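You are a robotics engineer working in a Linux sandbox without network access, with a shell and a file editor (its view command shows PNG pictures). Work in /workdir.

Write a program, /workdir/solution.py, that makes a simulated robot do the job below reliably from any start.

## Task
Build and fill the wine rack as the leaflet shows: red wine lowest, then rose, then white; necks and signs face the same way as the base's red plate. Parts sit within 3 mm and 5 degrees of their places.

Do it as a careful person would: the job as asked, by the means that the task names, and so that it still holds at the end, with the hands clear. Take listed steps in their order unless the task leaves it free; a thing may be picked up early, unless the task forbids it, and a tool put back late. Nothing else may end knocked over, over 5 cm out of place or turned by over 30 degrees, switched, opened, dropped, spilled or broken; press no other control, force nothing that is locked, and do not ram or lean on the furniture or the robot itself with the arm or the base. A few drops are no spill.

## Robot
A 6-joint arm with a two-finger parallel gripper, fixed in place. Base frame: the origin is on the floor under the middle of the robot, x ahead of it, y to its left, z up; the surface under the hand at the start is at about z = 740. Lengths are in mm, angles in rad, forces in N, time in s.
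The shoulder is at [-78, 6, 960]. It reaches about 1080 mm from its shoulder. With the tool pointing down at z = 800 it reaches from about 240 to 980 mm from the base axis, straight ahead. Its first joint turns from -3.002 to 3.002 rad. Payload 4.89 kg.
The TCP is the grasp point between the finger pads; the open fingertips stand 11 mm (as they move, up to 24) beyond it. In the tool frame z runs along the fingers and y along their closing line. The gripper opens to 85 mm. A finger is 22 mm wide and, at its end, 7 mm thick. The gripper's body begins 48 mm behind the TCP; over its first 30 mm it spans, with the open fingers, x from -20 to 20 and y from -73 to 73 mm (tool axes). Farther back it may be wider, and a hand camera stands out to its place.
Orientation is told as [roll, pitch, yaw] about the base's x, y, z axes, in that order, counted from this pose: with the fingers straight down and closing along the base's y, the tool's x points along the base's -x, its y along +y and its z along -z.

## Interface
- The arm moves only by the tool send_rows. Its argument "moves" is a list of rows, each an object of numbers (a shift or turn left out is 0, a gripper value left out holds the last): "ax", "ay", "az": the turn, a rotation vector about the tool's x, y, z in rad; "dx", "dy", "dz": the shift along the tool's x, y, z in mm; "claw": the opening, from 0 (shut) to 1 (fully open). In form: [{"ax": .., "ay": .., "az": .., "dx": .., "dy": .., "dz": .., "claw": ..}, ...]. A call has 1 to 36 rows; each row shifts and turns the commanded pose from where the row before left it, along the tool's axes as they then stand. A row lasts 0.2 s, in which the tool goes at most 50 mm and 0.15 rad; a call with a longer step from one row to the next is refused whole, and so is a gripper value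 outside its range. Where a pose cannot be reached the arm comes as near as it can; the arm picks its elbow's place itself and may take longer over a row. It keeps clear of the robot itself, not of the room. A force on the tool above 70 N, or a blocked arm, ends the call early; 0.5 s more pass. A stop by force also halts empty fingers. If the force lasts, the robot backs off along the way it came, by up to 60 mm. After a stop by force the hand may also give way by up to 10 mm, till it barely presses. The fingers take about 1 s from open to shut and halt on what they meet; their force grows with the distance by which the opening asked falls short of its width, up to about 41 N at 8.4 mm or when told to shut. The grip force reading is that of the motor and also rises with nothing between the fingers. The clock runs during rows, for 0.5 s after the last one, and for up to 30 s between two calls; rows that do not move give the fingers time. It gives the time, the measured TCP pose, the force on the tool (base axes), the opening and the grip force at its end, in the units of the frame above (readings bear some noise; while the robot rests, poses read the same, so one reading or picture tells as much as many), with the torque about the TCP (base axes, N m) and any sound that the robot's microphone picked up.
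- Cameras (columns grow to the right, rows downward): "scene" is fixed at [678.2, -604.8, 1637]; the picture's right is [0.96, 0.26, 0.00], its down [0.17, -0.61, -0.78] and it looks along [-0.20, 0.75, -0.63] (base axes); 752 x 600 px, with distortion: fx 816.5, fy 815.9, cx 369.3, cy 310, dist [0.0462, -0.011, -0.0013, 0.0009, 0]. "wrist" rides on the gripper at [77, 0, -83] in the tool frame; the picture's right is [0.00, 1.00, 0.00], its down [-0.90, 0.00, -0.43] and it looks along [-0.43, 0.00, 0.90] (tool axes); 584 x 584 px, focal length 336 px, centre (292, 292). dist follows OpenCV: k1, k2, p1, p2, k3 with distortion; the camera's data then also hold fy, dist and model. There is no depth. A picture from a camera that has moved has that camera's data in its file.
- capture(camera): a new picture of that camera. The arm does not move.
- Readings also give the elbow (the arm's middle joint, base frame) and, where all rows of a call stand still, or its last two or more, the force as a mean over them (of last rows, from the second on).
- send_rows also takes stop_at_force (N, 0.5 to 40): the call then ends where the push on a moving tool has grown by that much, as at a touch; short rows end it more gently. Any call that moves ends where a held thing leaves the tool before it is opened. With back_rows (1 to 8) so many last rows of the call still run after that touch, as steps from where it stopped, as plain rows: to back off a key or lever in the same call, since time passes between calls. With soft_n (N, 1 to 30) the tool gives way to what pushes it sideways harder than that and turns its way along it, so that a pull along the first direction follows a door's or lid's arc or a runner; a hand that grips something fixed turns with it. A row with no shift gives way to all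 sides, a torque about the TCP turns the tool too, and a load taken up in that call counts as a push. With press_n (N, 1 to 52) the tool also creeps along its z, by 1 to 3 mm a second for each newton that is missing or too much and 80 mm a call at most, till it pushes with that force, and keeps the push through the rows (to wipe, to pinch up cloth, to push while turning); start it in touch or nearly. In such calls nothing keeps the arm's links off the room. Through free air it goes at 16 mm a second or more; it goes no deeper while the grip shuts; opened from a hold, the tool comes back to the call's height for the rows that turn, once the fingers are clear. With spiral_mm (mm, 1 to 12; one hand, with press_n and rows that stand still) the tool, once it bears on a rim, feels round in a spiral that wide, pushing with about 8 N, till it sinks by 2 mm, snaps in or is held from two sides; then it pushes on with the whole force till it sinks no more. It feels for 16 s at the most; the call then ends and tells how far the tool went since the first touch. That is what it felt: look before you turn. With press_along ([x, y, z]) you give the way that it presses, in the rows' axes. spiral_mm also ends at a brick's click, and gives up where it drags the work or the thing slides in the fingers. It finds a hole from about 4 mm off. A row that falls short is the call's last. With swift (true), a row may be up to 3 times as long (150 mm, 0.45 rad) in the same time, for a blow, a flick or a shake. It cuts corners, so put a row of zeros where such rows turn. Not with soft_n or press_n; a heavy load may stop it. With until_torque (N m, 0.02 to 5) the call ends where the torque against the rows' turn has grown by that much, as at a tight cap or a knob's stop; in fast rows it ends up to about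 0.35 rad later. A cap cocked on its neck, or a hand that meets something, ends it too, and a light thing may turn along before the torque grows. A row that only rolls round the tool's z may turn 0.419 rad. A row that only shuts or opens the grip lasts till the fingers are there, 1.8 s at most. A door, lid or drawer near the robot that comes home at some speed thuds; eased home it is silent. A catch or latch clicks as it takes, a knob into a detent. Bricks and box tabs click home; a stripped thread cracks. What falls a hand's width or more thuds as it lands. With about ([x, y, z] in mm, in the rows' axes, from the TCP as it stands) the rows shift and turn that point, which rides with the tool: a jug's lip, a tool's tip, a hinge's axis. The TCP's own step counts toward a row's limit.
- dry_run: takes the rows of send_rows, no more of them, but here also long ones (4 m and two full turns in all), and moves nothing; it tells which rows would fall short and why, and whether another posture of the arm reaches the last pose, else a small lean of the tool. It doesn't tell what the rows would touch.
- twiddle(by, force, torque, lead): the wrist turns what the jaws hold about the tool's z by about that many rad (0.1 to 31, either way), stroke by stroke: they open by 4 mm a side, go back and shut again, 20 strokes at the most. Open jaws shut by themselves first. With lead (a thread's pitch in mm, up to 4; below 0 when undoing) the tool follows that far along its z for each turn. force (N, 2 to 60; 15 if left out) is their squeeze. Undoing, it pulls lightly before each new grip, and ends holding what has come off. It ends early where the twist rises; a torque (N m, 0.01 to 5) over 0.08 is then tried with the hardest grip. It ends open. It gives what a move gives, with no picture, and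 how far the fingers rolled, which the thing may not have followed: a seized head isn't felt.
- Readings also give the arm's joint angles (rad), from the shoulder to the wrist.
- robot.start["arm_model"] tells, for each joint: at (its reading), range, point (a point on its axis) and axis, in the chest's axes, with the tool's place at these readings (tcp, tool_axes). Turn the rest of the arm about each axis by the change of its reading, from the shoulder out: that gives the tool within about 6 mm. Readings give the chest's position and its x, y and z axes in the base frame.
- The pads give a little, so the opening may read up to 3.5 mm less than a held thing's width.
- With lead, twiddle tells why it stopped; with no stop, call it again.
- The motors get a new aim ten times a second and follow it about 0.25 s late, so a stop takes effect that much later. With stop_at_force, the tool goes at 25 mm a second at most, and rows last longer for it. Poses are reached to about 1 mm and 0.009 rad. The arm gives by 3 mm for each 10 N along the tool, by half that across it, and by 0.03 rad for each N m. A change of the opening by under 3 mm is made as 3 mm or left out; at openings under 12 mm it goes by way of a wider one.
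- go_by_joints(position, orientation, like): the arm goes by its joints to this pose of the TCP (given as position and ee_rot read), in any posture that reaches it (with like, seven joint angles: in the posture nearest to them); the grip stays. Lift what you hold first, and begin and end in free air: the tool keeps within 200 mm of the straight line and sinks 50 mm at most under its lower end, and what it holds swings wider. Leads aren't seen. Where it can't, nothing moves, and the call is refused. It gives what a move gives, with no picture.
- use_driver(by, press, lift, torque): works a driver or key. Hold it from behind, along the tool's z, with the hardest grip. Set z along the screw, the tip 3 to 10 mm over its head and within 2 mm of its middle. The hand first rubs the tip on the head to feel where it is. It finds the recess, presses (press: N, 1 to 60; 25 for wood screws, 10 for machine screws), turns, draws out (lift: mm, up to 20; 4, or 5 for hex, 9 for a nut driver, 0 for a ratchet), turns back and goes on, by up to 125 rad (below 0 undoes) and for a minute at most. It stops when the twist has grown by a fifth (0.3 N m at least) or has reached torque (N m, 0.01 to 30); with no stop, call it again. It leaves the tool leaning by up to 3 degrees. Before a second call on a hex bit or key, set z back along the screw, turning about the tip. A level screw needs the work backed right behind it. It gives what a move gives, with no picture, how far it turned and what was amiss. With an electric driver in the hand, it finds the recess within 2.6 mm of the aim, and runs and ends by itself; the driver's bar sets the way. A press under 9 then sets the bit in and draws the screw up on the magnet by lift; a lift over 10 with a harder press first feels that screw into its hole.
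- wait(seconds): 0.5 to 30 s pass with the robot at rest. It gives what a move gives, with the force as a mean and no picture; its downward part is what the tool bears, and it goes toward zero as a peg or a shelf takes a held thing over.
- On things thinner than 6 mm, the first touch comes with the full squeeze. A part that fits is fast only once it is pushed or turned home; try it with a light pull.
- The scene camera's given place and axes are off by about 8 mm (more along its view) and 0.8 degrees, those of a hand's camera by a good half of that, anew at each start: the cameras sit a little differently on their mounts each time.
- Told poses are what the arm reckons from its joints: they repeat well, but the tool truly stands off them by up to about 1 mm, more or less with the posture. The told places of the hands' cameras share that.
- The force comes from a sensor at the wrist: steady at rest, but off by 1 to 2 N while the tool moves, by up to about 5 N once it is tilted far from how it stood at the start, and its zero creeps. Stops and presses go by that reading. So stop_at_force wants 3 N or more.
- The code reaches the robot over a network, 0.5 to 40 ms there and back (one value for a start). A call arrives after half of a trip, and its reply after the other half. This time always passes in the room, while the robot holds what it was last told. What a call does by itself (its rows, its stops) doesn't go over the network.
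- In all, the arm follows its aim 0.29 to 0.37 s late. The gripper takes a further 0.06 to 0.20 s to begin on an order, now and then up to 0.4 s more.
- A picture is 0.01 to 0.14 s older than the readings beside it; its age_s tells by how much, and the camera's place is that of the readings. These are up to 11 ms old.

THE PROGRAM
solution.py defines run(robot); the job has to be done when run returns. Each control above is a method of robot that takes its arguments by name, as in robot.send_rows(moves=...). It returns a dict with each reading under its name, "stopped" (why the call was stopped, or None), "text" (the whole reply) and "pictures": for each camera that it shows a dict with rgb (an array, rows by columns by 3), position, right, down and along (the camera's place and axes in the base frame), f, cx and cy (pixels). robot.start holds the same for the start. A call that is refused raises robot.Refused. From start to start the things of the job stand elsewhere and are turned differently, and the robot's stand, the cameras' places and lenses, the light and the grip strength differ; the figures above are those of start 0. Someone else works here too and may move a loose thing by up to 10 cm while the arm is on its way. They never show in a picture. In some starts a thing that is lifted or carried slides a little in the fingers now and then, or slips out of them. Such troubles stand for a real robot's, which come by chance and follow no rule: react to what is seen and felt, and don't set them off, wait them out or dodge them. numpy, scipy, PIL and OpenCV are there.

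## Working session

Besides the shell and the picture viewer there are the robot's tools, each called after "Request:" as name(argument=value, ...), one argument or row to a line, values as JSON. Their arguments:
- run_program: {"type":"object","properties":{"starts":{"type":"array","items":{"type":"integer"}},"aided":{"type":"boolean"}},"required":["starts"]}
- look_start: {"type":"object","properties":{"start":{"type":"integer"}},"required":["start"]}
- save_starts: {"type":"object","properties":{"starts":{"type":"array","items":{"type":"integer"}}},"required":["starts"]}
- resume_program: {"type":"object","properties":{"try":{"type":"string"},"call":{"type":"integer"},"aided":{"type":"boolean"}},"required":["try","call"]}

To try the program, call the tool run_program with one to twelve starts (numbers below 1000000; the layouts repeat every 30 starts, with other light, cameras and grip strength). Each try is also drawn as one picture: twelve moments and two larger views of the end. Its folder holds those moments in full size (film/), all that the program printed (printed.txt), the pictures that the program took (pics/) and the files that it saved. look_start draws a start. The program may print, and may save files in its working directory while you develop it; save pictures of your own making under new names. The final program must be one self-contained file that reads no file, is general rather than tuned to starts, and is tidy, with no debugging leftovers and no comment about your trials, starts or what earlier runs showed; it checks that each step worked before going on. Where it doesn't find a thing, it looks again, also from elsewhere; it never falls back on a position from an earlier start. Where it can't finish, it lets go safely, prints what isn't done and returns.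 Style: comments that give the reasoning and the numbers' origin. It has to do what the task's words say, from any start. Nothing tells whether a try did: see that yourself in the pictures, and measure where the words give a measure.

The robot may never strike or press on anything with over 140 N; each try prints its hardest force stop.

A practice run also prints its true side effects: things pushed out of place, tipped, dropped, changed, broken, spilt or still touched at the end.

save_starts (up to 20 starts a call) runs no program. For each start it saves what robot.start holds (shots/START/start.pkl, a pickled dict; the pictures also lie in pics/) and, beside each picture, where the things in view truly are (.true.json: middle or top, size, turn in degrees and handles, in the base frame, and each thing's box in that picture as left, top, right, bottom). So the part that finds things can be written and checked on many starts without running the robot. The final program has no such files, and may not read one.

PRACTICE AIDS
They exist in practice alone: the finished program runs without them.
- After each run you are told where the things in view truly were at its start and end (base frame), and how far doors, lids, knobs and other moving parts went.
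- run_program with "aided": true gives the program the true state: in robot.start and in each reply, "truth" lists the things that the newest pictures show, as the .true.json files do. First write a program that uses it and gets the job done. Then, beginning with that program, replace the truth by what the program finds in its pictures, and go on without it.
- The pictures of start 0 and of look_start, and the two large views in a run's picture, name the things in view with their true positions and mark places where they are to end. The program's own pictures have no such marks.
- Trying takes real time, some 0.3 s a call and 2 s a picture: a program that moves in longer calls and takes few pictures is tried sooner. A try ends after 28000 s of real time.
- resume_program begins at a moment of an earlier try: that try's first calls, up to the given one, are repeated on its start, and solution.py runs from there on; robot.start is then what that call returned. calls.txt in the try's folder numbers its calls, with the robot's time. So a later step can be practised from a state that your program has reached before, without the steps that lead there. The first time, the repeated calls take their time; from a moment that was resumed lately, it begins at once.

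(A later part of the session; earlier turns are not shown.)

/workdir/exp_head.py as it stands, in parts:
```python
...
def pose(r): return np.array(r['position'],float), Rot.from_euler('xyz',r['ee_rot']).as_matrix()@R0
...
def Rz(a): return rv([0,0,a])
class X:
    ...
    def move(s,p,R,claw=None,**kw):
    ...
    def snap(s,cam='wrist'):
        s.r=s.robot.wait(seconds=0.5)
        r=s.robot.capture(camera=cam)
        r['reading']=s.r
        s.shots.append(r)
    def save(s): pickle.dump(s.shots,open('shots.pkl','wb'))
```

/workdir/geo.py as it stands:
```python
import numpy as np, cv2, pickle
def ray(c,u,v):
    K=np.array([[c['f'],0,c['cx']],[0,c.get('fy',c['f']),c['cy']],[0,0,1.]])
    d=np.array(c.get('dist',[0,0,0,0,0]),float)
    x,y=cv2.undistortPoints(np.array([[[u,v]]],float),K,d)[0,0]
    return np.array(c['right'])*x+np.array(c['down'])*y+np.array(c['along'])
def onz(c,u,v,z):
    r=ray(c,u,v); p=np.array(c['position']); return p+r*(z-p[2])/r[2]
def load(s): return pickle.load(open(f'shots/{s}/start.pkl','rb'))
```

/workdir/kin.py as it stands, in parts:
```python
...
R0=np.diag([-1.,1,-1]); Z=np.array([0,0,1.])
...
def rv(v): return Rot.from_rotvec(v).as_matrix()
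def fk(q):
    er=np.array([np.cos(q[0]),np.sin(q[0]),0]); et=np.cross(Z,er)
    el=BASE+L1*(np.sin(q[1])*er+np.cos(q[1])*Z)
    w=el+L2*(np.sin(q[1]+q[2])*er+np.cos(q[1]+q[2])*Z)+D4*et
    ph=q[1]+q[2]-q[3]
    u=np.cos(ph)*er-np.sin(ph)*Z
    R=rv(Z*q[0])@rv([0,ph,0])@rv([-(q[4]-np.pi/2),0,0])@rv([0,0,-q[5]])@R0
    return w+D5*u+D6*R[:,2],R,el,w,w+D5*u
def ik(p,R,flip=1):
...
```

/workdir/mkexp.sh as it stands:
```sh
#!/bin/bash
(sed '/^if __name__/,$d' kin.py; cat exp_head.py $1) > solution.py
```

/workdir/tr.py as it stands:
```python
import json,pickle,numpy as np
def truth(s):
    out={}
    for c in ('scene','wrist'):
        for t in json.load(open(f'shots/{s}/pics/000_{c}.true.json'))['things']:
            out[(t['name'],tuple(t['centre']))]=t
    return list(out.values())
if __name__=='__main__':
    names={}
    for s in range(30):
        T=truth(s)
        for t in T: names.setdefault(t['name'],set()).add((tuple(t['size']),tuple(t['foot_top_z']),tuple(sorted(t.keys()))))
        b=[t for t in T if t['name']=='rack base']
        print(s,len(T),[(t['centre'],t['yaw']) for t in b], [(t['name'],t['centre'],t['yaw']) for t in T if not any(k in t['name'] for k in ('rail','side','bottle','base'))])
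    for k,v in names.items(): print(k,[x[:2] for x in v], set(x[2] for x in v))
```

View /workdir/v/a.png

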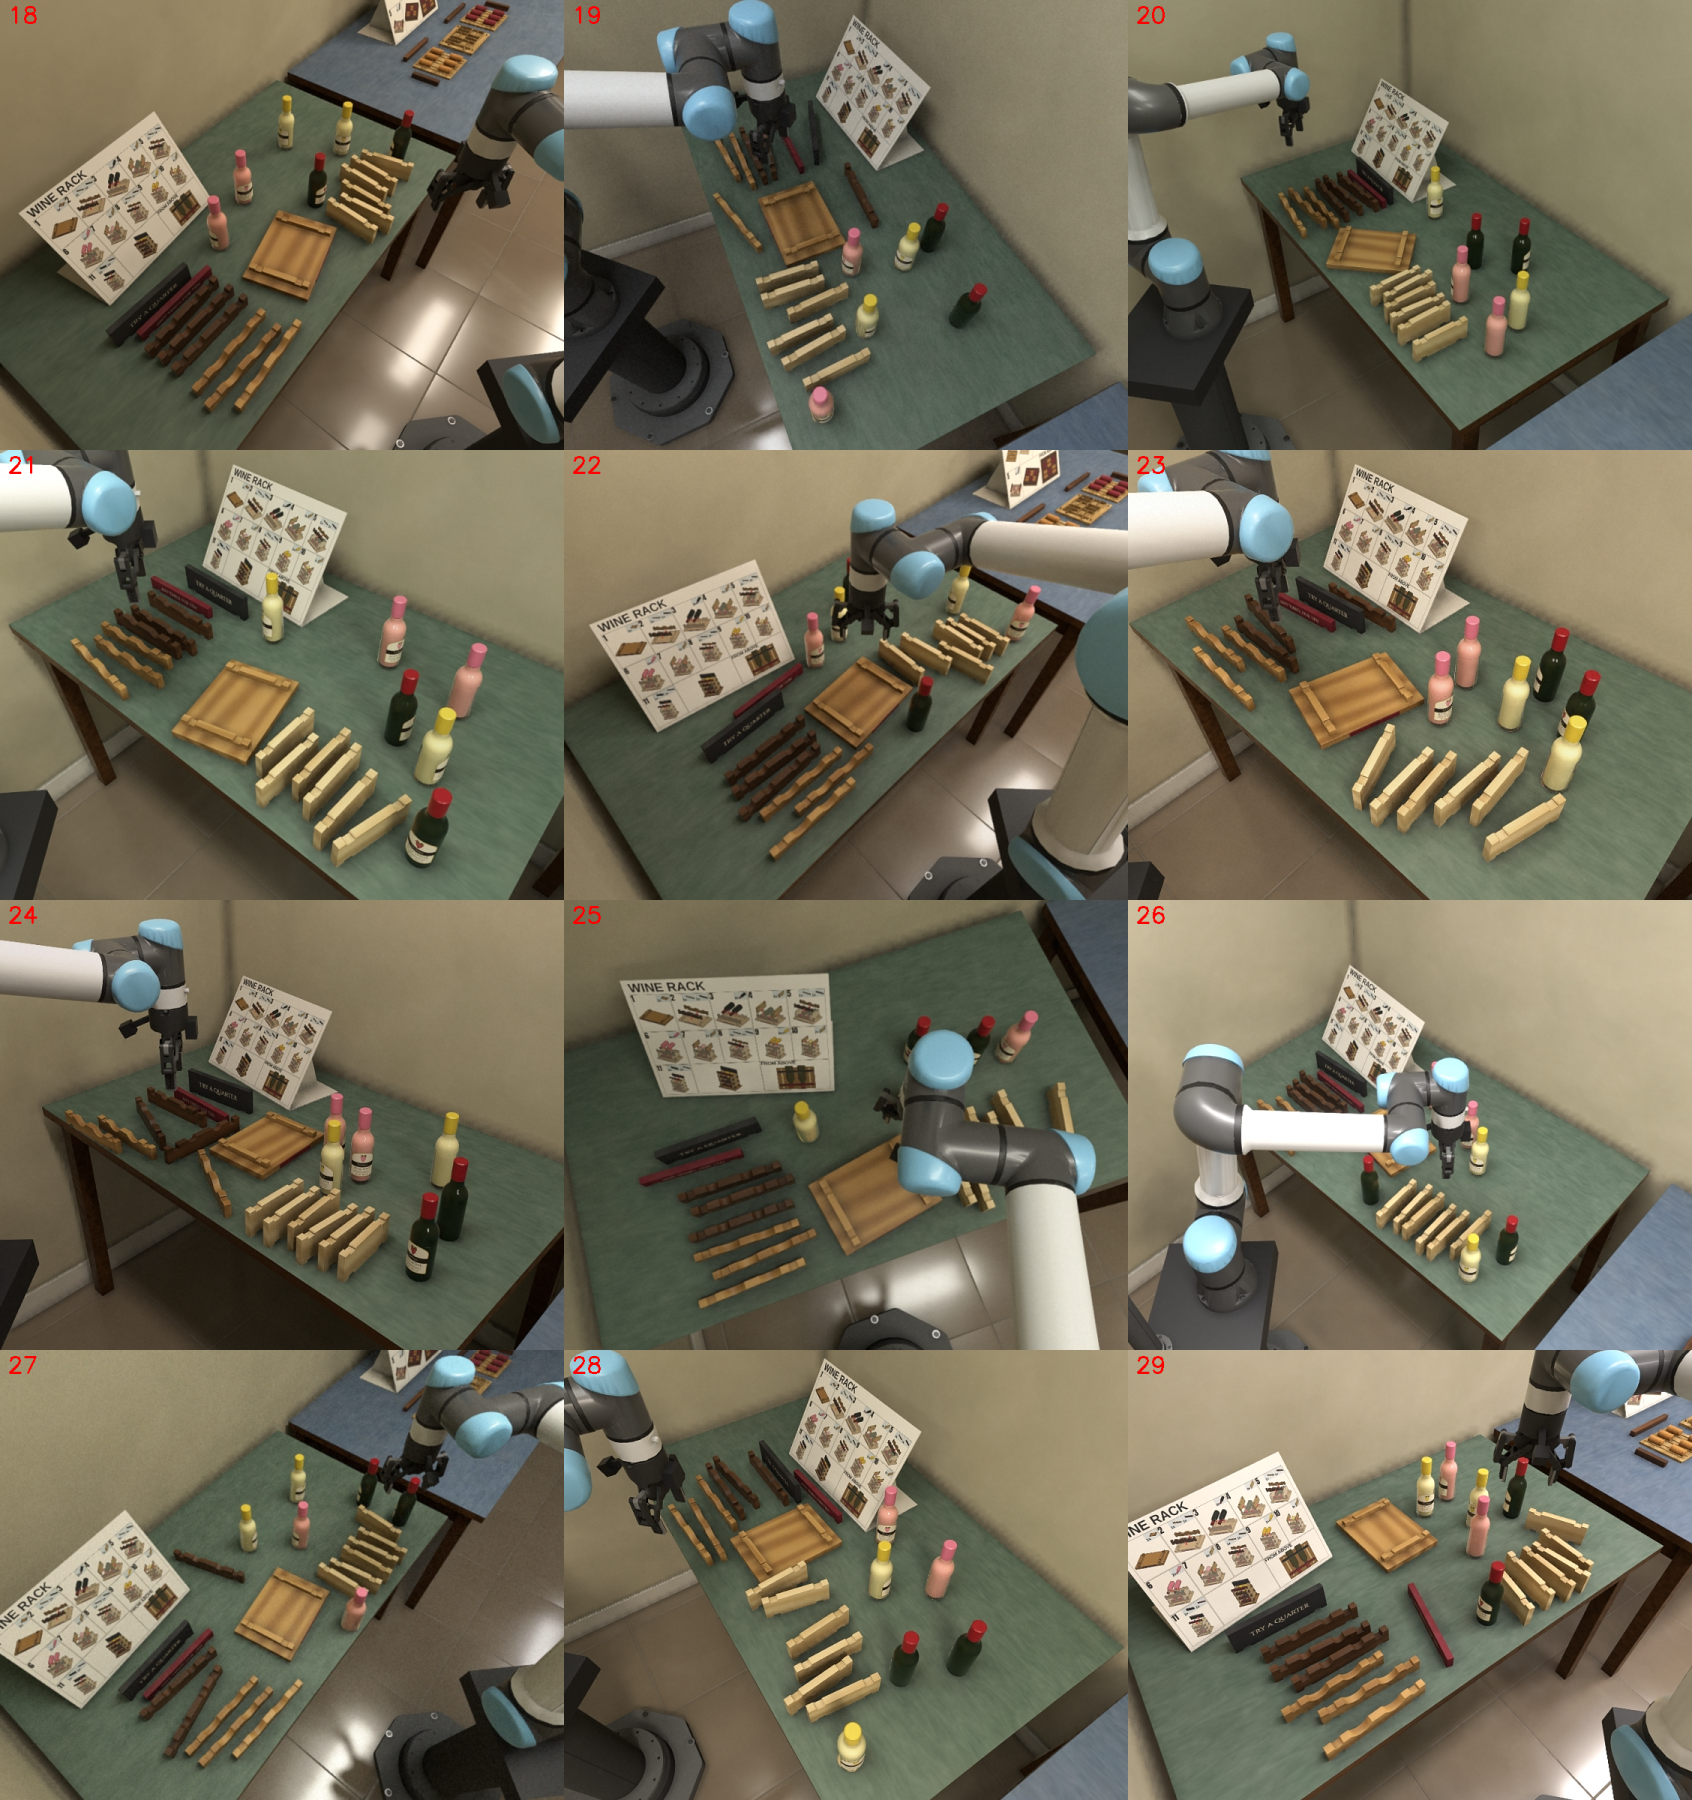

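```bash
cd /workdir; python3 - <<'E'
from tr import truth
from geo import *
for t in truth(1): print(t['name'],t['centre'],t['yaw'])
c=load(1)['pictures']['scene']; print({k:v for k,v in c.items() if k!='rgb'})
print(onz(c,231,224,806),onz(c,309,252,806))
E
cat > e2.py <<'E'
def run(robot):
    x=X(robot)
    c=robot.start['pictures']['scene']
    cp=np.array(c['position']); al=np.array(c['along']); rt=np.array(c['right']); dn=np.array(c['down'])
    def jmove(p,R):
        p0,Ra=pose(x.r); qa=ik(p0,Ra); qb=ik(np.array(p,float),R)
        n=int(np.ceil(np.abs(qb-qa).max()/0.05)); rows=[]
        for i in range(1,n+1):
            p1,R1=fk(qa+(qb-qa)*i/n)[:2]
            d=Ra.T@(p1-p0); v=Rot.from_matrix(Ra.T@R1).as_rotvec(); p0,Ra=p1,R1
            rows.append(dict(dx=d[0],dy=d[1],dz=d[2],ax=v[0],ay=v[1],az=v[2]))
        for i in range(0,len(rows),36): x.r=robot.send_rows(moves=rows[i:i+36])
        x.move(p,R)
    def grip(w):
        x.r=robot.send_rows(moves=[dict(claw=w/85)]); print('grip',w,x.r['gripper_width'],x.r['grasp_force'],x.r['clock'])
    def shot(cam,tag):
        x.snap(cam); x.shots[-1]['tag']=tag; print(tag,x.r['contact_force'],x.r['ft_torque'],x.r['gripper_width'])
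    T=robot.start['truth']
    def find(name,near): return min([t for t in T if name in t['name']],key=lambda t:np.hypot(*(np.array(t['centre'][:2])-near)))
    show=cp+al*330
    Rs=np.array([-rt,np.cross(dn,-rt),dn]).T
    Rs=Rot.from_matrix(Rs).as_matrix()
    print(show,ik(show,Rs))
    jmove([100,600,1100],Rz(0.8)@R0); shot('wrist','signs')
    jmove([150,720,1000],Rz(0.8)@R0); shot('wrist','signs')
    jmove([100,600,1100],Rz(0.8)@R0)
    for name,near in [('oak',(-56,577)),('dark',(107,694)),('pale',(465,188)),('white',(544,50))]:
        t=find(name,near); p=np.array(t['centre']); top=t['foot_top_z'][1]
        yaw=(np.radians(t['yaw'])+np.pi/2-0.5)%np.pi-np.pi/2+0.5
        if name=='white': yaw=0
        R=Rz(yaw)@R0
        jmove([p[0],p[1],1100],R)
        grip(28 if name!='white' else 50)
        x.move([p[0],p[1],top+120],R); shot('wrist',name+' above')
        x.move([p[0],p[1],top+30],R)
        x.move([p[0],p[1],top+3],R,step=10); shot('wrist',name+' at')
        grip(0); shot('wrist',name+' shut')
        x.move([p[0],p[1],1100],R); shot('wrist',name+' held')
        if name=='white':
            jmove(show+[0,0,70],Rz(np.arctan2(rt[1],rt[0]))@R0)
        else: jmove(show-dn*10,Rs)
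        shot('scene',name)
        jmove([p[0],p[1],1100],R)
        x.move([p[0],p[1],top+15],R)
        x.move([p[0],p[1],top-5],R,step=5,stop_at_force=5)
        grip(28 if name!='white' else 50)
        x.move([p[0],p[1],1100],R)
    show=cp+al*480+dn*110
    for w in (85,62,28):
        grip(w)
        jmove(show,Rs@Rz(np.pi/2) if ik(show,Rs@Rz(np.pi/2)) is not None else Rs); shot('scene','hand y %d'%w); shot('wrist','hand %d'%w)
    jmove(show,Rs); shot('scene','hand x')
    x.save()
E
./mkexp.sh e2.py
```

```text
rack base [312.0, 459.0, 758.0] -146.0
dark neck rail [151.0, 532.0, 762.0] 44.0
oak bottle rail [-56.0, 577.0, 758.0] -42.0
red wine quarter bottle [476.0, 566.0, 834.0] -130.0
red wine quarter bottle [699.0, 273.0, 834.0] -53.0
pale side board [363.0, 287.0, 773.0] 50.0
pale side board [401.0, 249.0, 773.0] 52.0
dark neck rail [107.0, 694.0, 762.0] -45.0
oak bottle rail [15.0, 649.0, 758.0] -76.0
rose wine quarter bottle [600.0, 564.0, 834.0] -145.0
rose wine quarter bottle [467.0, 379.0, 834.0] 40.0
pale side board [429.0, 214.0, 773.0] 45.0
pale side board [465.0, 188.0, 773.0] 52.0
dark neck rail [135.0, 738.0, 762.0] -43.0
oak bottle rail [195.0, 532.0, 758.0] 45.0
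white wine quarter bottle [544.0, 50.0, 834.0] 79.0
{'position': array([ 246.5, -506.8, 1321.2]), 'right': array([ 0.9916, -0.1291,  0.    ]), 'down': array([-0.0597, -0.4583, -0.8868]), 'along': array([ 0.1145,  0.8794, -0.4622]), 'f': 679.6, 'cx': 369.3, 'cy': 310.0, 'fy': 679.0, 'dist': array([ 0.0462, -0.011 , -0.0013,  0.0009,  0.    ]), 'model': 'radial', 'age_s': 0.02}
[129.86451141 910.48812687 806.        ] [288.70562165 732.74270485 806.        ]
```

Request:
run_program(
  starts=[1],
  aided=true,
)

```text
start 1: the program ran to its end; ended at 237 s after 144 calls; force stops 0; side effects: none; picture: runs/007_start1/film.png
truly, at the start (base frame, mm): rack base middle [312.0, 459.0, 758.0], turned -146.0 degrees; dark neck rail middle [151.0, 532.0, 762.0], turned 44.0 degrees; oak bottle rail middle [-56.0, 577.0, 758.0], turned -42.0 degrees; red wine quarter bottle middle [476.0, 566.0, 834.0], turned -130.0 degrees; red wine quarter bottle middle [699.0, 273.0, 834.0], turned -53.0 degrees; pale side board middle [363.0, 287.0, 773.0], turned 50.0 degrees; pale side board middle [401.0, 249.0, 773.0], turned 52.0 degrees; dark neck rail middle [107.0, 694.0, 762.0], turned -45.0 degrees; oak bottle rail middle [15.0, 649.0, 758.0], turned -76.0 degrees; rose wine quarter bottle middle [600.0, 564.0, 834.0], turned -145.0 degrees; rose wine quarter bottle middle [467.0, 379.0, 834.0], turned 40.0 degrees; pale side board middle [429.0, 214.0, 773.0], turned 45.0 degrees; pale side board middle [465.0, 188.0, 773.0], turned 52.0 degrees; dark neck rail middle [135.0, 738.0, 762.0], turned -43.0 degrees; oak bottle rail middle [195.0, 532.0, 758.0], turned 45.0 degrees; white wine quarter bottle middle [544.0, 50.0, 834.0], turned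 79.0 degrees
truly, at the end (base frame, mm): rack base middle [312.0, 459.0, 758.0], turned -146.0 degrees; dark neck rail middle [151.0, 532.0, 762.0], turned 44.0 degrees; oak bottle rail middle [-58.0, 578.0, 758.0], turned -42.0 degrees; red wine quarter bottle middle [476.0, 566.0, 834.0], turned -130.0 degrees; red wine quarter bottle middle [699.0, 273.0, 834.0], turned -53.0 degrees; pale side board middle [363.0, 287.0, 773.0], turned 50.0 degrees; pale side board middle [401.0, 249.0, 773.0], turned 52.0 degrees; dark neck rail middle [107.0, 694.0, 762.0], turned -45.0 degrees; rose wine quarter bottle middle [600.0, 564.0, 834.0], turned -145.0 degrees; rose wine quarter bottle middle [467.0, 379.0, 834.0], turned 40.0 degrees; pale side board middle [429.0, 214.0, 773.0], turned 45.0 degrees; pale side board middle [464.0, 188.0, 773.0], turned 52.0 degrees; dark neck rail middle [135.0, 738.0, 762.0], turned -43.0 degrees; oak bottle rail middle [195.0, 532.0, 758.0], turned 45.0 degrees; white wine quarter bottle middle [544.0, 49.0, 834.0], turned 79.0 degrees; white wine quarter bottle middle [634.0, 130.0, 834.0], turned 76.0 degrees
 -0.1, -2.1] [0.03, 0.04, -0.01] 16.0
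move 1 [0.4 0.6 0.3] [-0.001   0.0042  0.0015] None [-0.7, 2.3, -1.5]
pale [-0.8, 2.3, -1.2] [-0.23, -0.11, 0.13] 16.0
move 1 [ 0.4 -0.4  0.3] [-0.0012 -0.0016  0.0034] None [-0.1, -0.2, -1.6]
move 7 [-1.1  0.7  0. ] [0.0054 0.0021 0.0034] None [0.4, -0.1, -1.2]
move 5 [ 0.1  0.7 14.5] [0.0047 0.0027 0.0014] stopped in row 4: the force on the tool changed by as much as was asked; the commanded pose now lies on the row's line, as far along as the tool got [0.0, -0.8, 1.1]
grip 28 28.5 0.1 170.3
move 7 [-0.6  0.5 -0.4] [-0.0012 -0.0016 -0.0036] None [0.0, -0.5, -1.1]
move 1 [-0.5 -0.2 -0.5] [-0.004 -0.004 -0.   ] None [-0.6, 0.0, 0.3]
grip 50 50.6 0.2 177.7
move 2 [ 0.   0.7 -0.7] [ 0.005  0.004 -0.   ] None [0.1, -0.5, 0.6]
white above [-0.2, -0.6, 0.5] [0.09, -0.01, 0.01] 50.6
move 2 [ 0.5 -0.2 -0.1] [-0.003  0.002  0.   ] None [0.2, -0.7, -0.4]
move 3 [-0.5 -0.1  0.1] [0.005 0.    0.   ] None [0.5, -0.1, -0.3]
white at [0.5, -0.3, -0.1] [0.05, 0.07, 0.0] 50.6
grip 0 27.5 27.2 184.6
white shut [0.4, -0.5, 0.0] [0.05, 0.05, 0.02] 27.5
move 4 [-0.6  0.7  0.3] [-0.004  0.003  0.   ] None [-0.1, -0.3, -3.9]
white held [0.0, -0.4, -3.8] [0.06, 0.0, -0.01] 27.5
move 1 [-0.3 -0.9 -0.9] [0.0025 0.0037 0.0035] None [0.9, -0.1, -4.0]
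white [0.7, -0.2, -3.8] [0.04, 0.11, 0.0] 27.5
move 1 [ 0.7 -0.1 -0.5] [ 0.004 -0.007 -0.004] None [0.1, -0.5, -3.4]
move 4 [-1.2 -0.7  0.2] [-0.004  0.002  0.002] None [0.3, -0.5, -3.7]
move 5 [-0.1  0.1  8.5] [-0.004  0.002  0.002] stopped in row 5: the force on the tool changed by as much as was asked; the commanded pose now lies on the row's line, as far along as the tool got [0.3, -0.4, -2.7]
grip 50 50.6 0.0 205.3
move 4 [-0.5 -0.7  0.5] [0.003 0.    0.001] None [0.2, -0.6, -0.5]
grip 85 85.1 0.0 208.3
move 1 [ 0.5 -0.6 -0.7] [-0.0055  0.0007 -0.0027] None [-1.1, 1.7, -0.2]
hand y 85 [-1.3, 1.9, -0.1] [-0.21, -0.15, 0.17] 85.1
hand 85 [-1.4, 2.1, -0.2] [-0.23, -0.16, 0.17] 85.1
grip 62 62.4 0.0 218.2
move 1 [ 0.3 -0.5  0.4] [ 0.0044 -0.0006 -0.0047] None [-1.1, 1.4, -0.3]
hand y 62 [-1.4, 1.5, -0.7] [-0.19, -0.16, 0.16] 62.4
hand 62 [-0.9, 1.4, -0.5] [-0.16, -0.1, 0.12] 62.4
grip 28 28.2 0.1 223.6
move 1 [-0.9  0.1  0.5] [-0.0045  0.0006  0.0053] None [-1.6, 1.9, -1.0]
hand y 28 [-1.8, 1.6, -0.9] [-0.21, -0.21, 0.17] 28.5
hand 28 [-1.5, 1.8, -1.0] [-0.24, -0.18, 0.16] 28.5
move 1 [ 0.4 -0.3  0.5] [ 0.001   0.0039 -0.0035] None [-1.4, 2.1, 0.0]
hand x [-1.3, 2.1, 0.1] [-0.22, -0.16, 0.15] 28.5
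```

```bash
cd /workdir; grep -v '^move' runs/007_start1/printed.txt | head -50; python3 - <<'E'
import pickle,cv2,numpy as np
S=pickle.load(open('runs/007_start1/shots.pkl','rb'))
sc=[s for s in S if 'scene' in s['pictures']]
print([s['tag'] for s in sc])
ims=[s['pictures']['scene']['rgb'][:,:,::-1] for s in sc]
cv2.imwrite('v/a.png',np.vstack([np.hstack(ims[0:3]),np.hstack([ims[3],ims[4],ims[7]])]))
E
```

```text
[ 284.285 -216.598 1168.674] [-0.9557589  -0.65273032  2.09599404  1.80926317  1.88933568 -0.88572783]
signs [-0.4, -0.5, -1.0] [0.06, -0.07, 0.0] 85.1
signs [-0.4, 0.1, -1.0] [-0.02, -0.06, 0.01] 85.1
grip 28 28.2 0.0 23.0
oak above [-0.1, -0.2, -0.1] [0.03, -0.02, 0.01] 28.2
oak at [-0.4, -0.1, 0.0] [0.02, -0.07, 0.01] 28.2
grip 0 16.0 27.4 30.6
oak shut [-0.3, -0.4, 0.1] [0.02, -0.03, 0.01] 16.0
oak held [0.0, -0.1, -1.3] [0.02, 0.0, 0.0] 16.0
oak [-1.2, 2.5, -1.3] [-0.29, -0.16, 0.15] 16.0
grip 28 28.2 0.1 71.0
grip 28 28.2 0.1 77.3
dark above [0.2, -0.1, -0.4] [0.02, 0.04, 0.01] 28.2
dark at [0.3, -0.4, -0.4] [0.05, 0.05, 0.02] 28.2
grip 0 16.0 28.2 85.0
dark shut [0.0, -0.8, 0.0] [0.07, 0.03, 0.01] 16.0
dark held [-0.2, -0.3, -1.5] [0.04, -0.03, -0.01] 16.0
dark [-1.2, 1.7, -0.8] [-0.13, -0.14, 0.14] 16.0
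grip 28 28.5 0.0 123.9
grip 28 28.5 0.1 140.7
pale above [0.5, 0.2, 0.0] [-0.03, 0.09, 0.01] 28.5
pale at [0.1, 0.1, -0.1] [-0.01, 0.02, 0.0] 28.5
grip 0 16.0 27.7 148.2
pale shut [0.7, 0.2, 0.0] [0.04, 0.0, -0.01] 16.0
pale held [0.2, -0.1, -2.1] [0.03, 0.04, -0.01] 16.0
pale [-0.8, 2.3, -1.2] [-0.23, -0.11, 0.13] 16.0
grip 28 28.5 0.1 170.3
grip 50 50.6 0.2 177.7
white above [-0.2, -0.6, 0.5] [0.09, -0.01, 0.01] 50.6
white at [0.5, -0.3, -0.1] [0.05, 0.07, 0.0] 50.6
grip 0 27.5 27.2 184.6
white shut [0.4, -0.5, 0.0] [0.05, 0.05, 0.02] 27.5
white held [0.0, -0.4, -3.8] [0.06, 0.0, -0.01] 27.5
white [0.7, -0.2, -3.8] [0.04, 0.11, 0.0] 27.5
grip 50 50.6 0.0 205.3
grip 85 85.1 0.0 208.3
hand y 85 [-1.3, 1.9, -0.1] [-0.21, -0.15, 0.17] 85.1
hand 85 [-1.4, 2.1, -0.2] [-0.23, -0.16, 0.17] 85.1
grip 62 62.4 0.0 218.2
hand y 62 [-1.4, 1.5, -0.7] [-0.19, -0.16, 0.16] 62.4
hand 62 [-0.9, 1.4, -0.5] [-0.16, -0.1, 0.12] 62.4
grip 28 28.2 0.1 223.6
hand y 28 [-1.8, 1.6, -0.9] [-0.21, -0.21, 0.17] 28.5
hand 28 [-1.5, 1.8, -1.0] [-0.24, -0.18, 0.16] 28.5
hand x [-1.3, 2.1, 0.1] [-0.22, -0.16, 0.15] 28.5
['oak', 'dark', 'pale', 'white', 'hand y 85', 'hand y 62', 'hand y 28', 'hand x']
```

View /workdir/v/a.png

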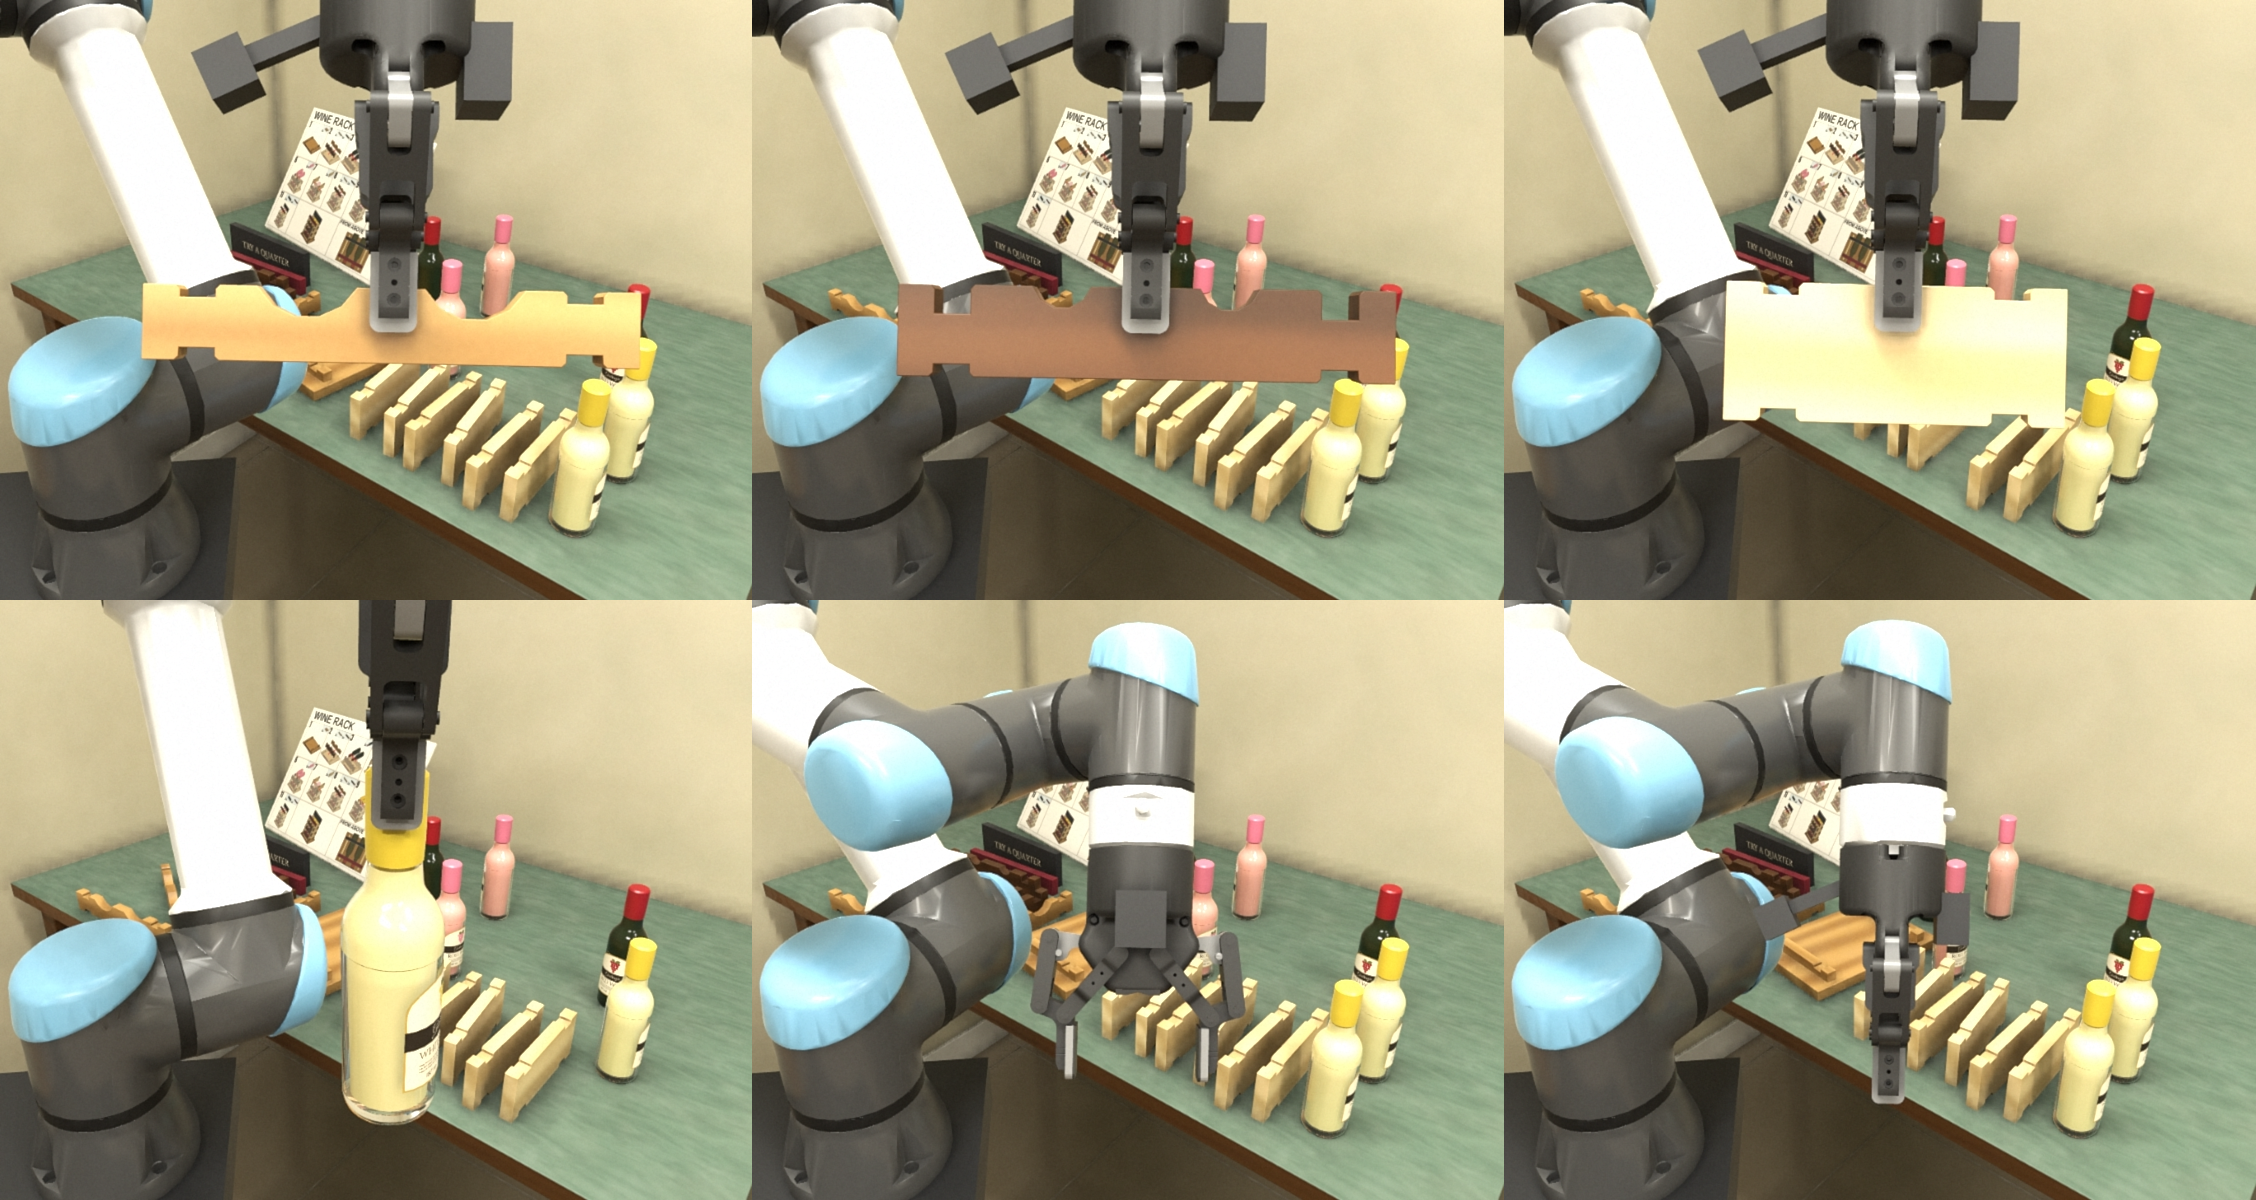

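```bash
cd /workdir; cat > rect.py <<'E'
import pickle,cv2,numpy as np
from scipy.ndimage import map_coordinates
S=pickle.load(open('runs/007_start1/shots.pkl','rb'))
sc={s['tag']:s['pictures']['scene'] for s in S if 'scene' in s['pictures']}
out=[]
for tag,cs,L,H in [('oak',[(143,283.5),(640.5,292.5),(639,368),(142,358)],236,36),('dark',[(146,284),(643.5,291.5),(642,384),(144.5,375)],236,44),('pale',[(222,281.5),(563.5,289),(561,428),(219,419.5)],162,66)]:
    c=sc[tag]; K=np.array([[c['f'],0,c['cx']],[0,c['fy'],c['cy']],[0,0,1]])
    und=cv2.undistort(c['rgb'],K,c['dist'])
    P=cv2.undistortPoints(np.array(cs,float)[:,None],K,c['dist'],P=K)[:,0]
    s=8
    D=np.array([(-L/2,H),(L/2,H),(L/2,0),(-L/2,0)])
    toI=lambda D: np.c_[(D[:,0]+124)*s,(H+4-D[:,1])*s]
    M=cv2.getPerspectiveTransform(P.astype('f4'),toI(D).astype('f4'))
    im=cv2.warpPerspective(und,M,(248*s,(H+8)*s),flags=cv2.INTER_CUBIC)[:,:,::-1].copy()
    ov=im.copy()
    for x in range(-120,121,5):
        cv2.line(ov,((x+124)*s,0),((x+124)*s,im.shape[0]),(255,0,0),1)
        if x%10==0: cv2.putText(im,str(x),((x+124)*s+2,(H+4-H//2)*s),0,0.5,(0,0,0),1)
    for z in range(0,H+1,5):
        cv2.line(ov,(0,(H+4-z)*s),(im.shape[1],(H+4-z)*s),(255,0,0),1); cv2.putText(im,str(z),(124*s+30,(H+4-z)*s),0,0.5,(0,0,255),1)
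    out.append(cv2.addWeighted(im,.7,ov,.3,0))
cv2.imwrite('v/a.png',np.vstack(out))
E
python3 rect.py
```

```text
(no output)
```

View /workdir/v/a.png

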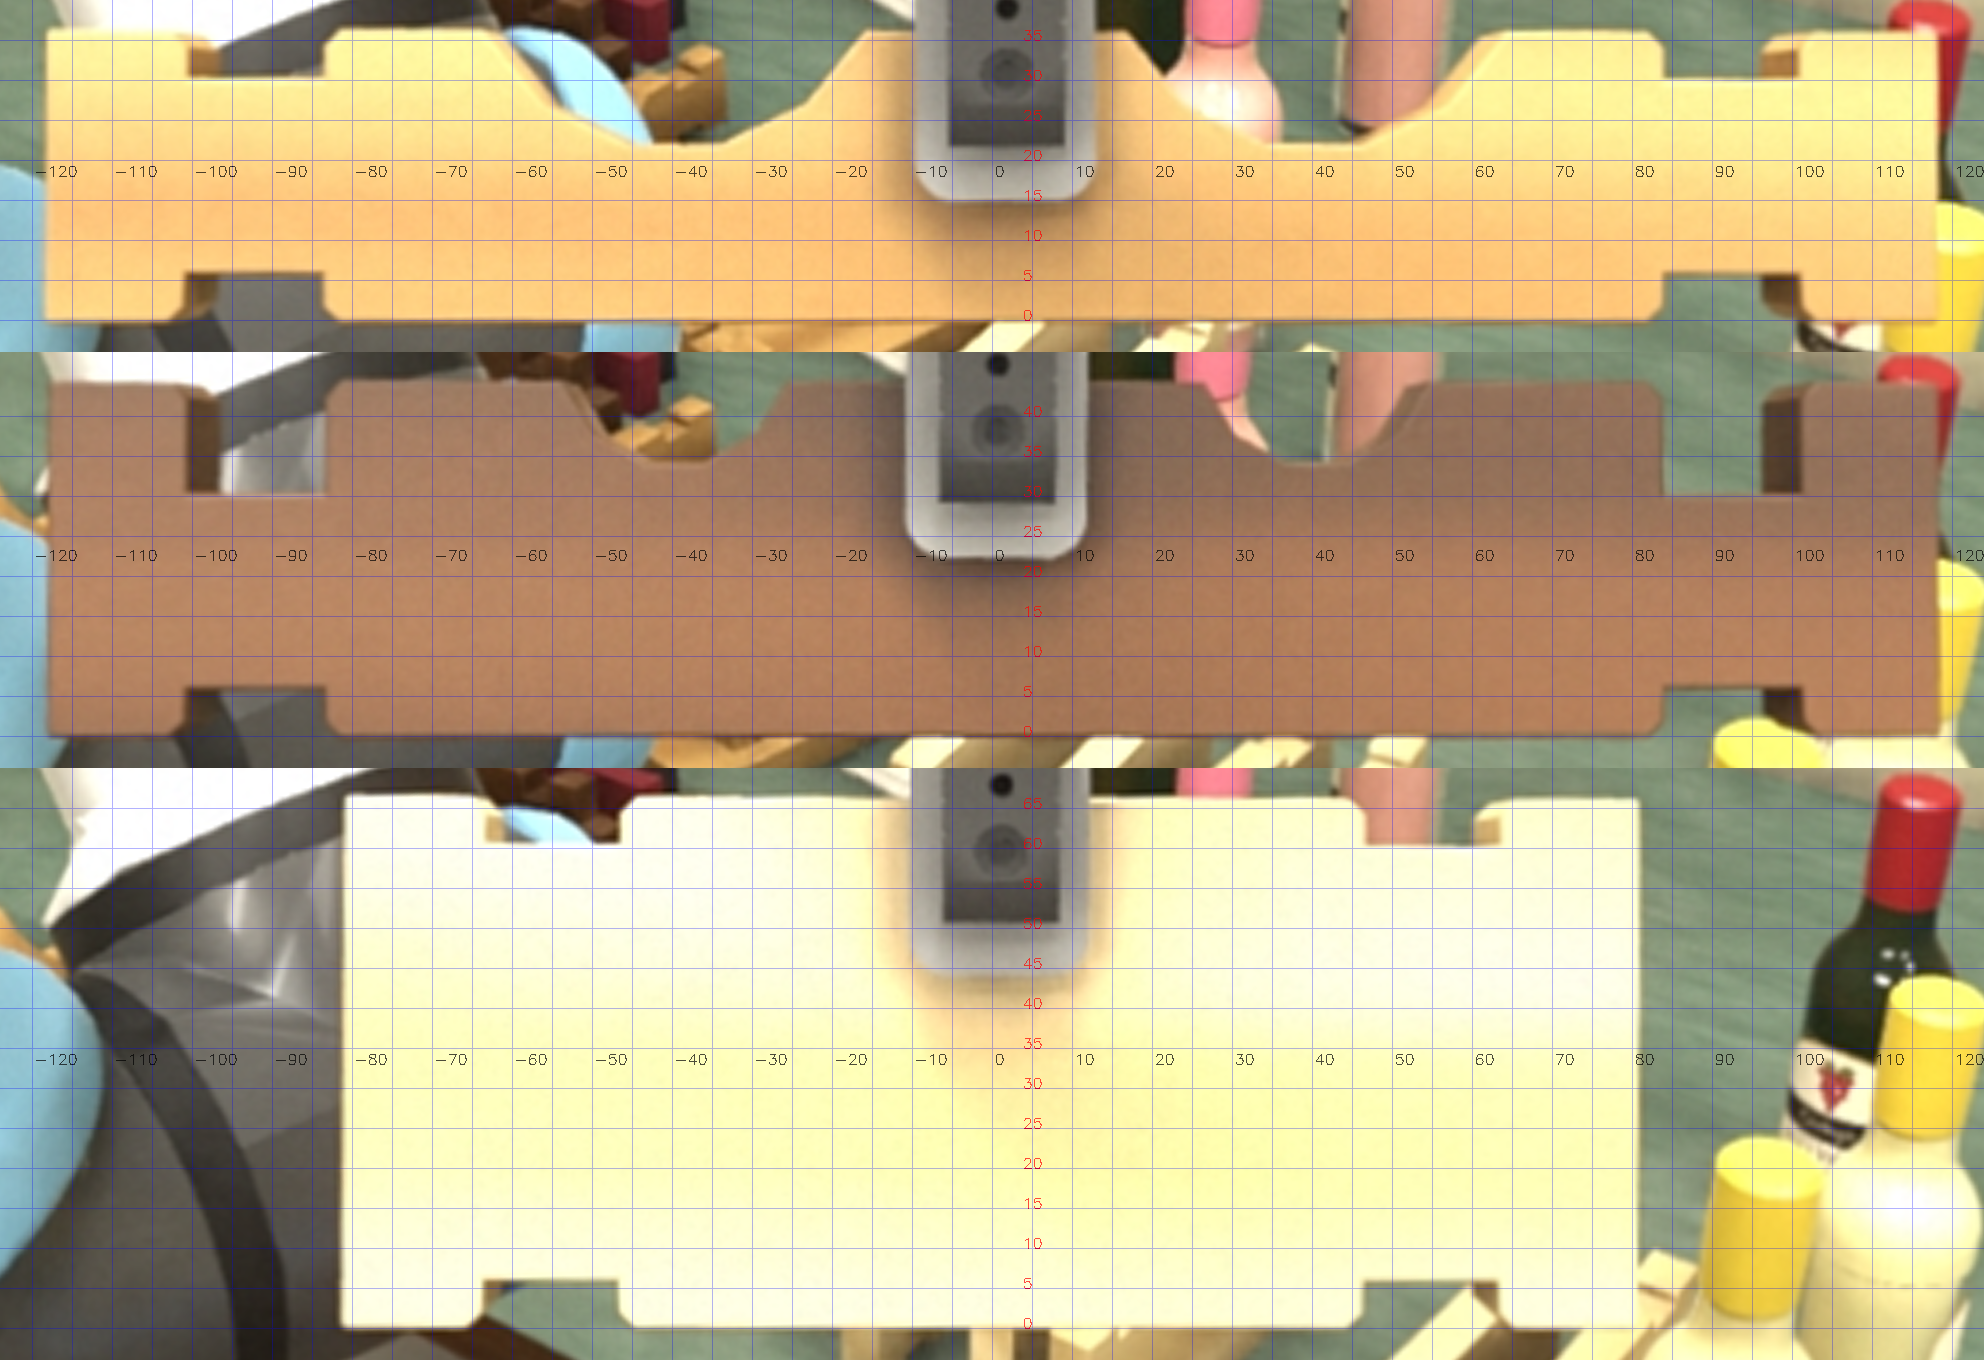

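```bash
cd /workdir
python3 - <<'E'
import pickle,cv2,numpy as np
S=pickle.load(open('runs/007_start1/shots.pkl','rb'))
w={s['tag']:s['pictures']['wrist']['rgb'][:,:,::-1] for s in S if 'wrist' in s['pictures']}
cv2.imwrite('v/a.png',np.vstack([np.hstack([w[k] for k in r]) for r in (['oak above','oak at','oak held'],['dark shut','pale held','signs'])]))
E
```

```text
(no output)
```

View /workdir/v/a.png

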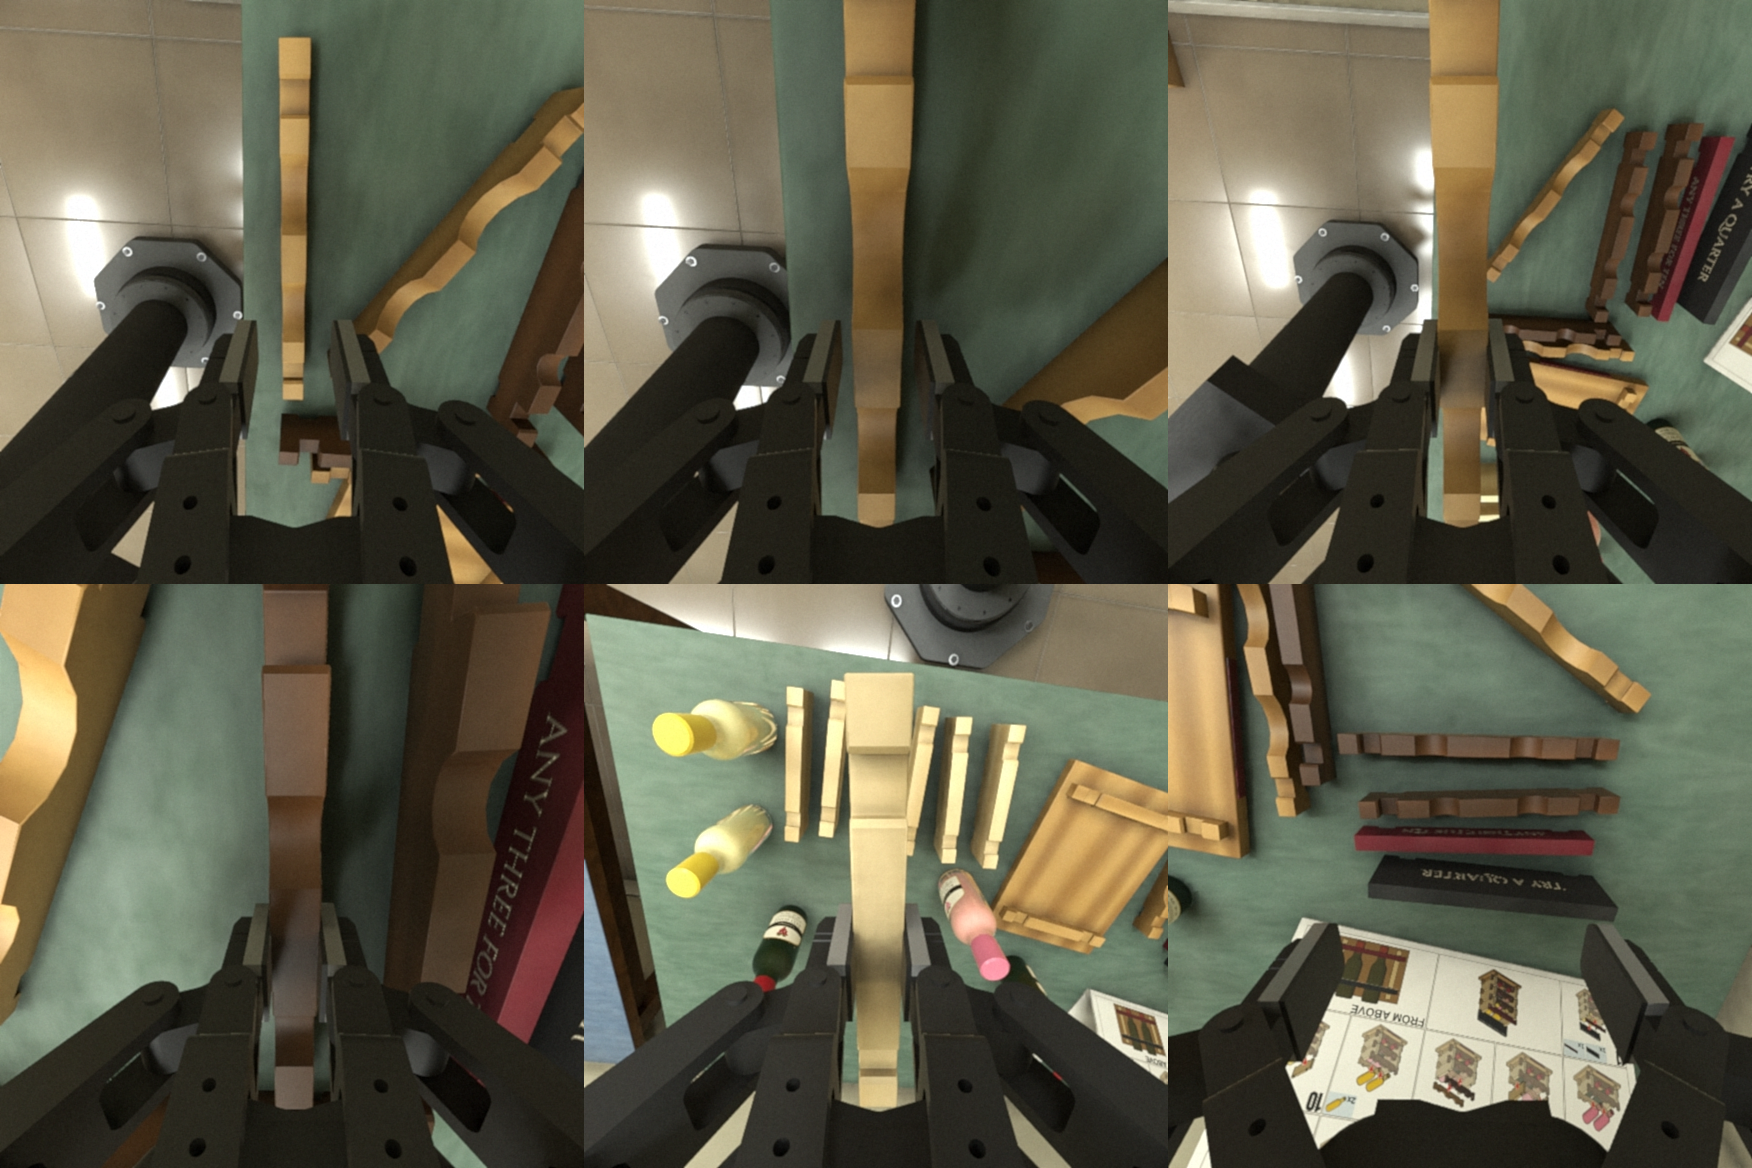

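```bash
cd /workdir; cat >> exp_head.py <<'E'
def jmove(x,p,R,claw=None):
    p0,Ra=pose(x.r); qa=ik(p0,Ra); qb=ik(np.array(p,float),R)
    n=int(np.ceil(np.abs(qb-qa).max()/0.055)); rows=[]
    for i in range(1,n+1):
        p1,R1=fk(qa+(qb-qa)*i/n)[:2]
        d=Ra.T@(p1-p0); v=Rot.from_matrix(Ra.T@R1).as_rotvec(); p0,Ra=p1,R1
        if np.linalg.norm(d)>49 or np.linalg.norm(v)>.149:
            rows.append(dict(dx=d[0]/2,dy=d[1]/2,dz=d[2]/2,ax=v[0]/2,ay=v[1]/2,az=v[2]/2)); d=rv(v/2).T@d/2; v=v/2
        rows.append(dict(dx=d[0],dy=d[1],dz=d[2],ax=v[0],ay=v[1],az=v[2]))
    for i in range(0,len(rows),36): x.r=x.robot.send_rows(moves=rows[i:i+36])
def grip(x,w):
    x.r=x.robot.send_rows(moves=[dict(claw=w/85)]); print('grip',w,x.r['gripper_width'],x.r['grasp_force'],x.r['clock'])
E
cat > e3.py <<'E'
def run(robot):
    x=X(robot); t0=time.time()
    T=robot.start['truth']; b=T[0]; c=np.array(b['centre']); yaw=np.radians(b['yaw'])
    P=np.array([400,400,1050.]); R=Rz(.6)@R0
    jmove(x,P,R)
    for i in range(4): x.move(P,R)
    x.r=robot.wait(seconds=1); print(x.r['position'],x.r['ee_rot'])
    for d in [0.2,0.2,0.2,0.2,-.2,-.2,-.2,0,0,1,-1,3,-3,10,-10]:
        x.r=robot.send_rows(moves=[dict(dx=d)]); print(d,np.round(R.T@(np.array(x.r['position'])-P),1),x.r['ee_rot'])
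    for d in [0.002,0.002,-.002,-.002,.01,-.01]:
        x.r=robot.send_rows(moves=[dict(az=d)]); print(d,np.round(R.T@(np.array(x.r['position'])-P),1),x.r['ee_rot'])
    for d in [10,10,10,-10,-10,-10]:
        x.r=robot.send_rows(moves=[dict(dz=d/5)]*5); print('z',d,np.round(R.T@(np.array(x.r['position'])-P),1),x.r['ee_rot'])
    print(time.time()-t0,x.r['clock'])
    B=Rz(yaw); p=c+B@[-92,0,0]; R=Rz(yaw-np.pi/2)@R0
    jmove(x,[p[0],p[1],1050],R); grip(x,30)
    x.move([p[0],p[1],800],R); x.snap(); x.move([p[0],p[1],786],R,step=5); grip(x,0)
    x.move([p[0],p[1],789],R,step=1); print(x.r['ft_torque'])
    p=p+B@[-90,0,0]
    x.move([p[0],p[1],786],R,step=5,stop_at_force=15)
    grip(x,30); x.move([p[0],p[1],1000],R); x.snap()
    print(time.time()-t0,x.r['clock'])
E
./mkexp.sh e3.py
```

```text
(no output)
```

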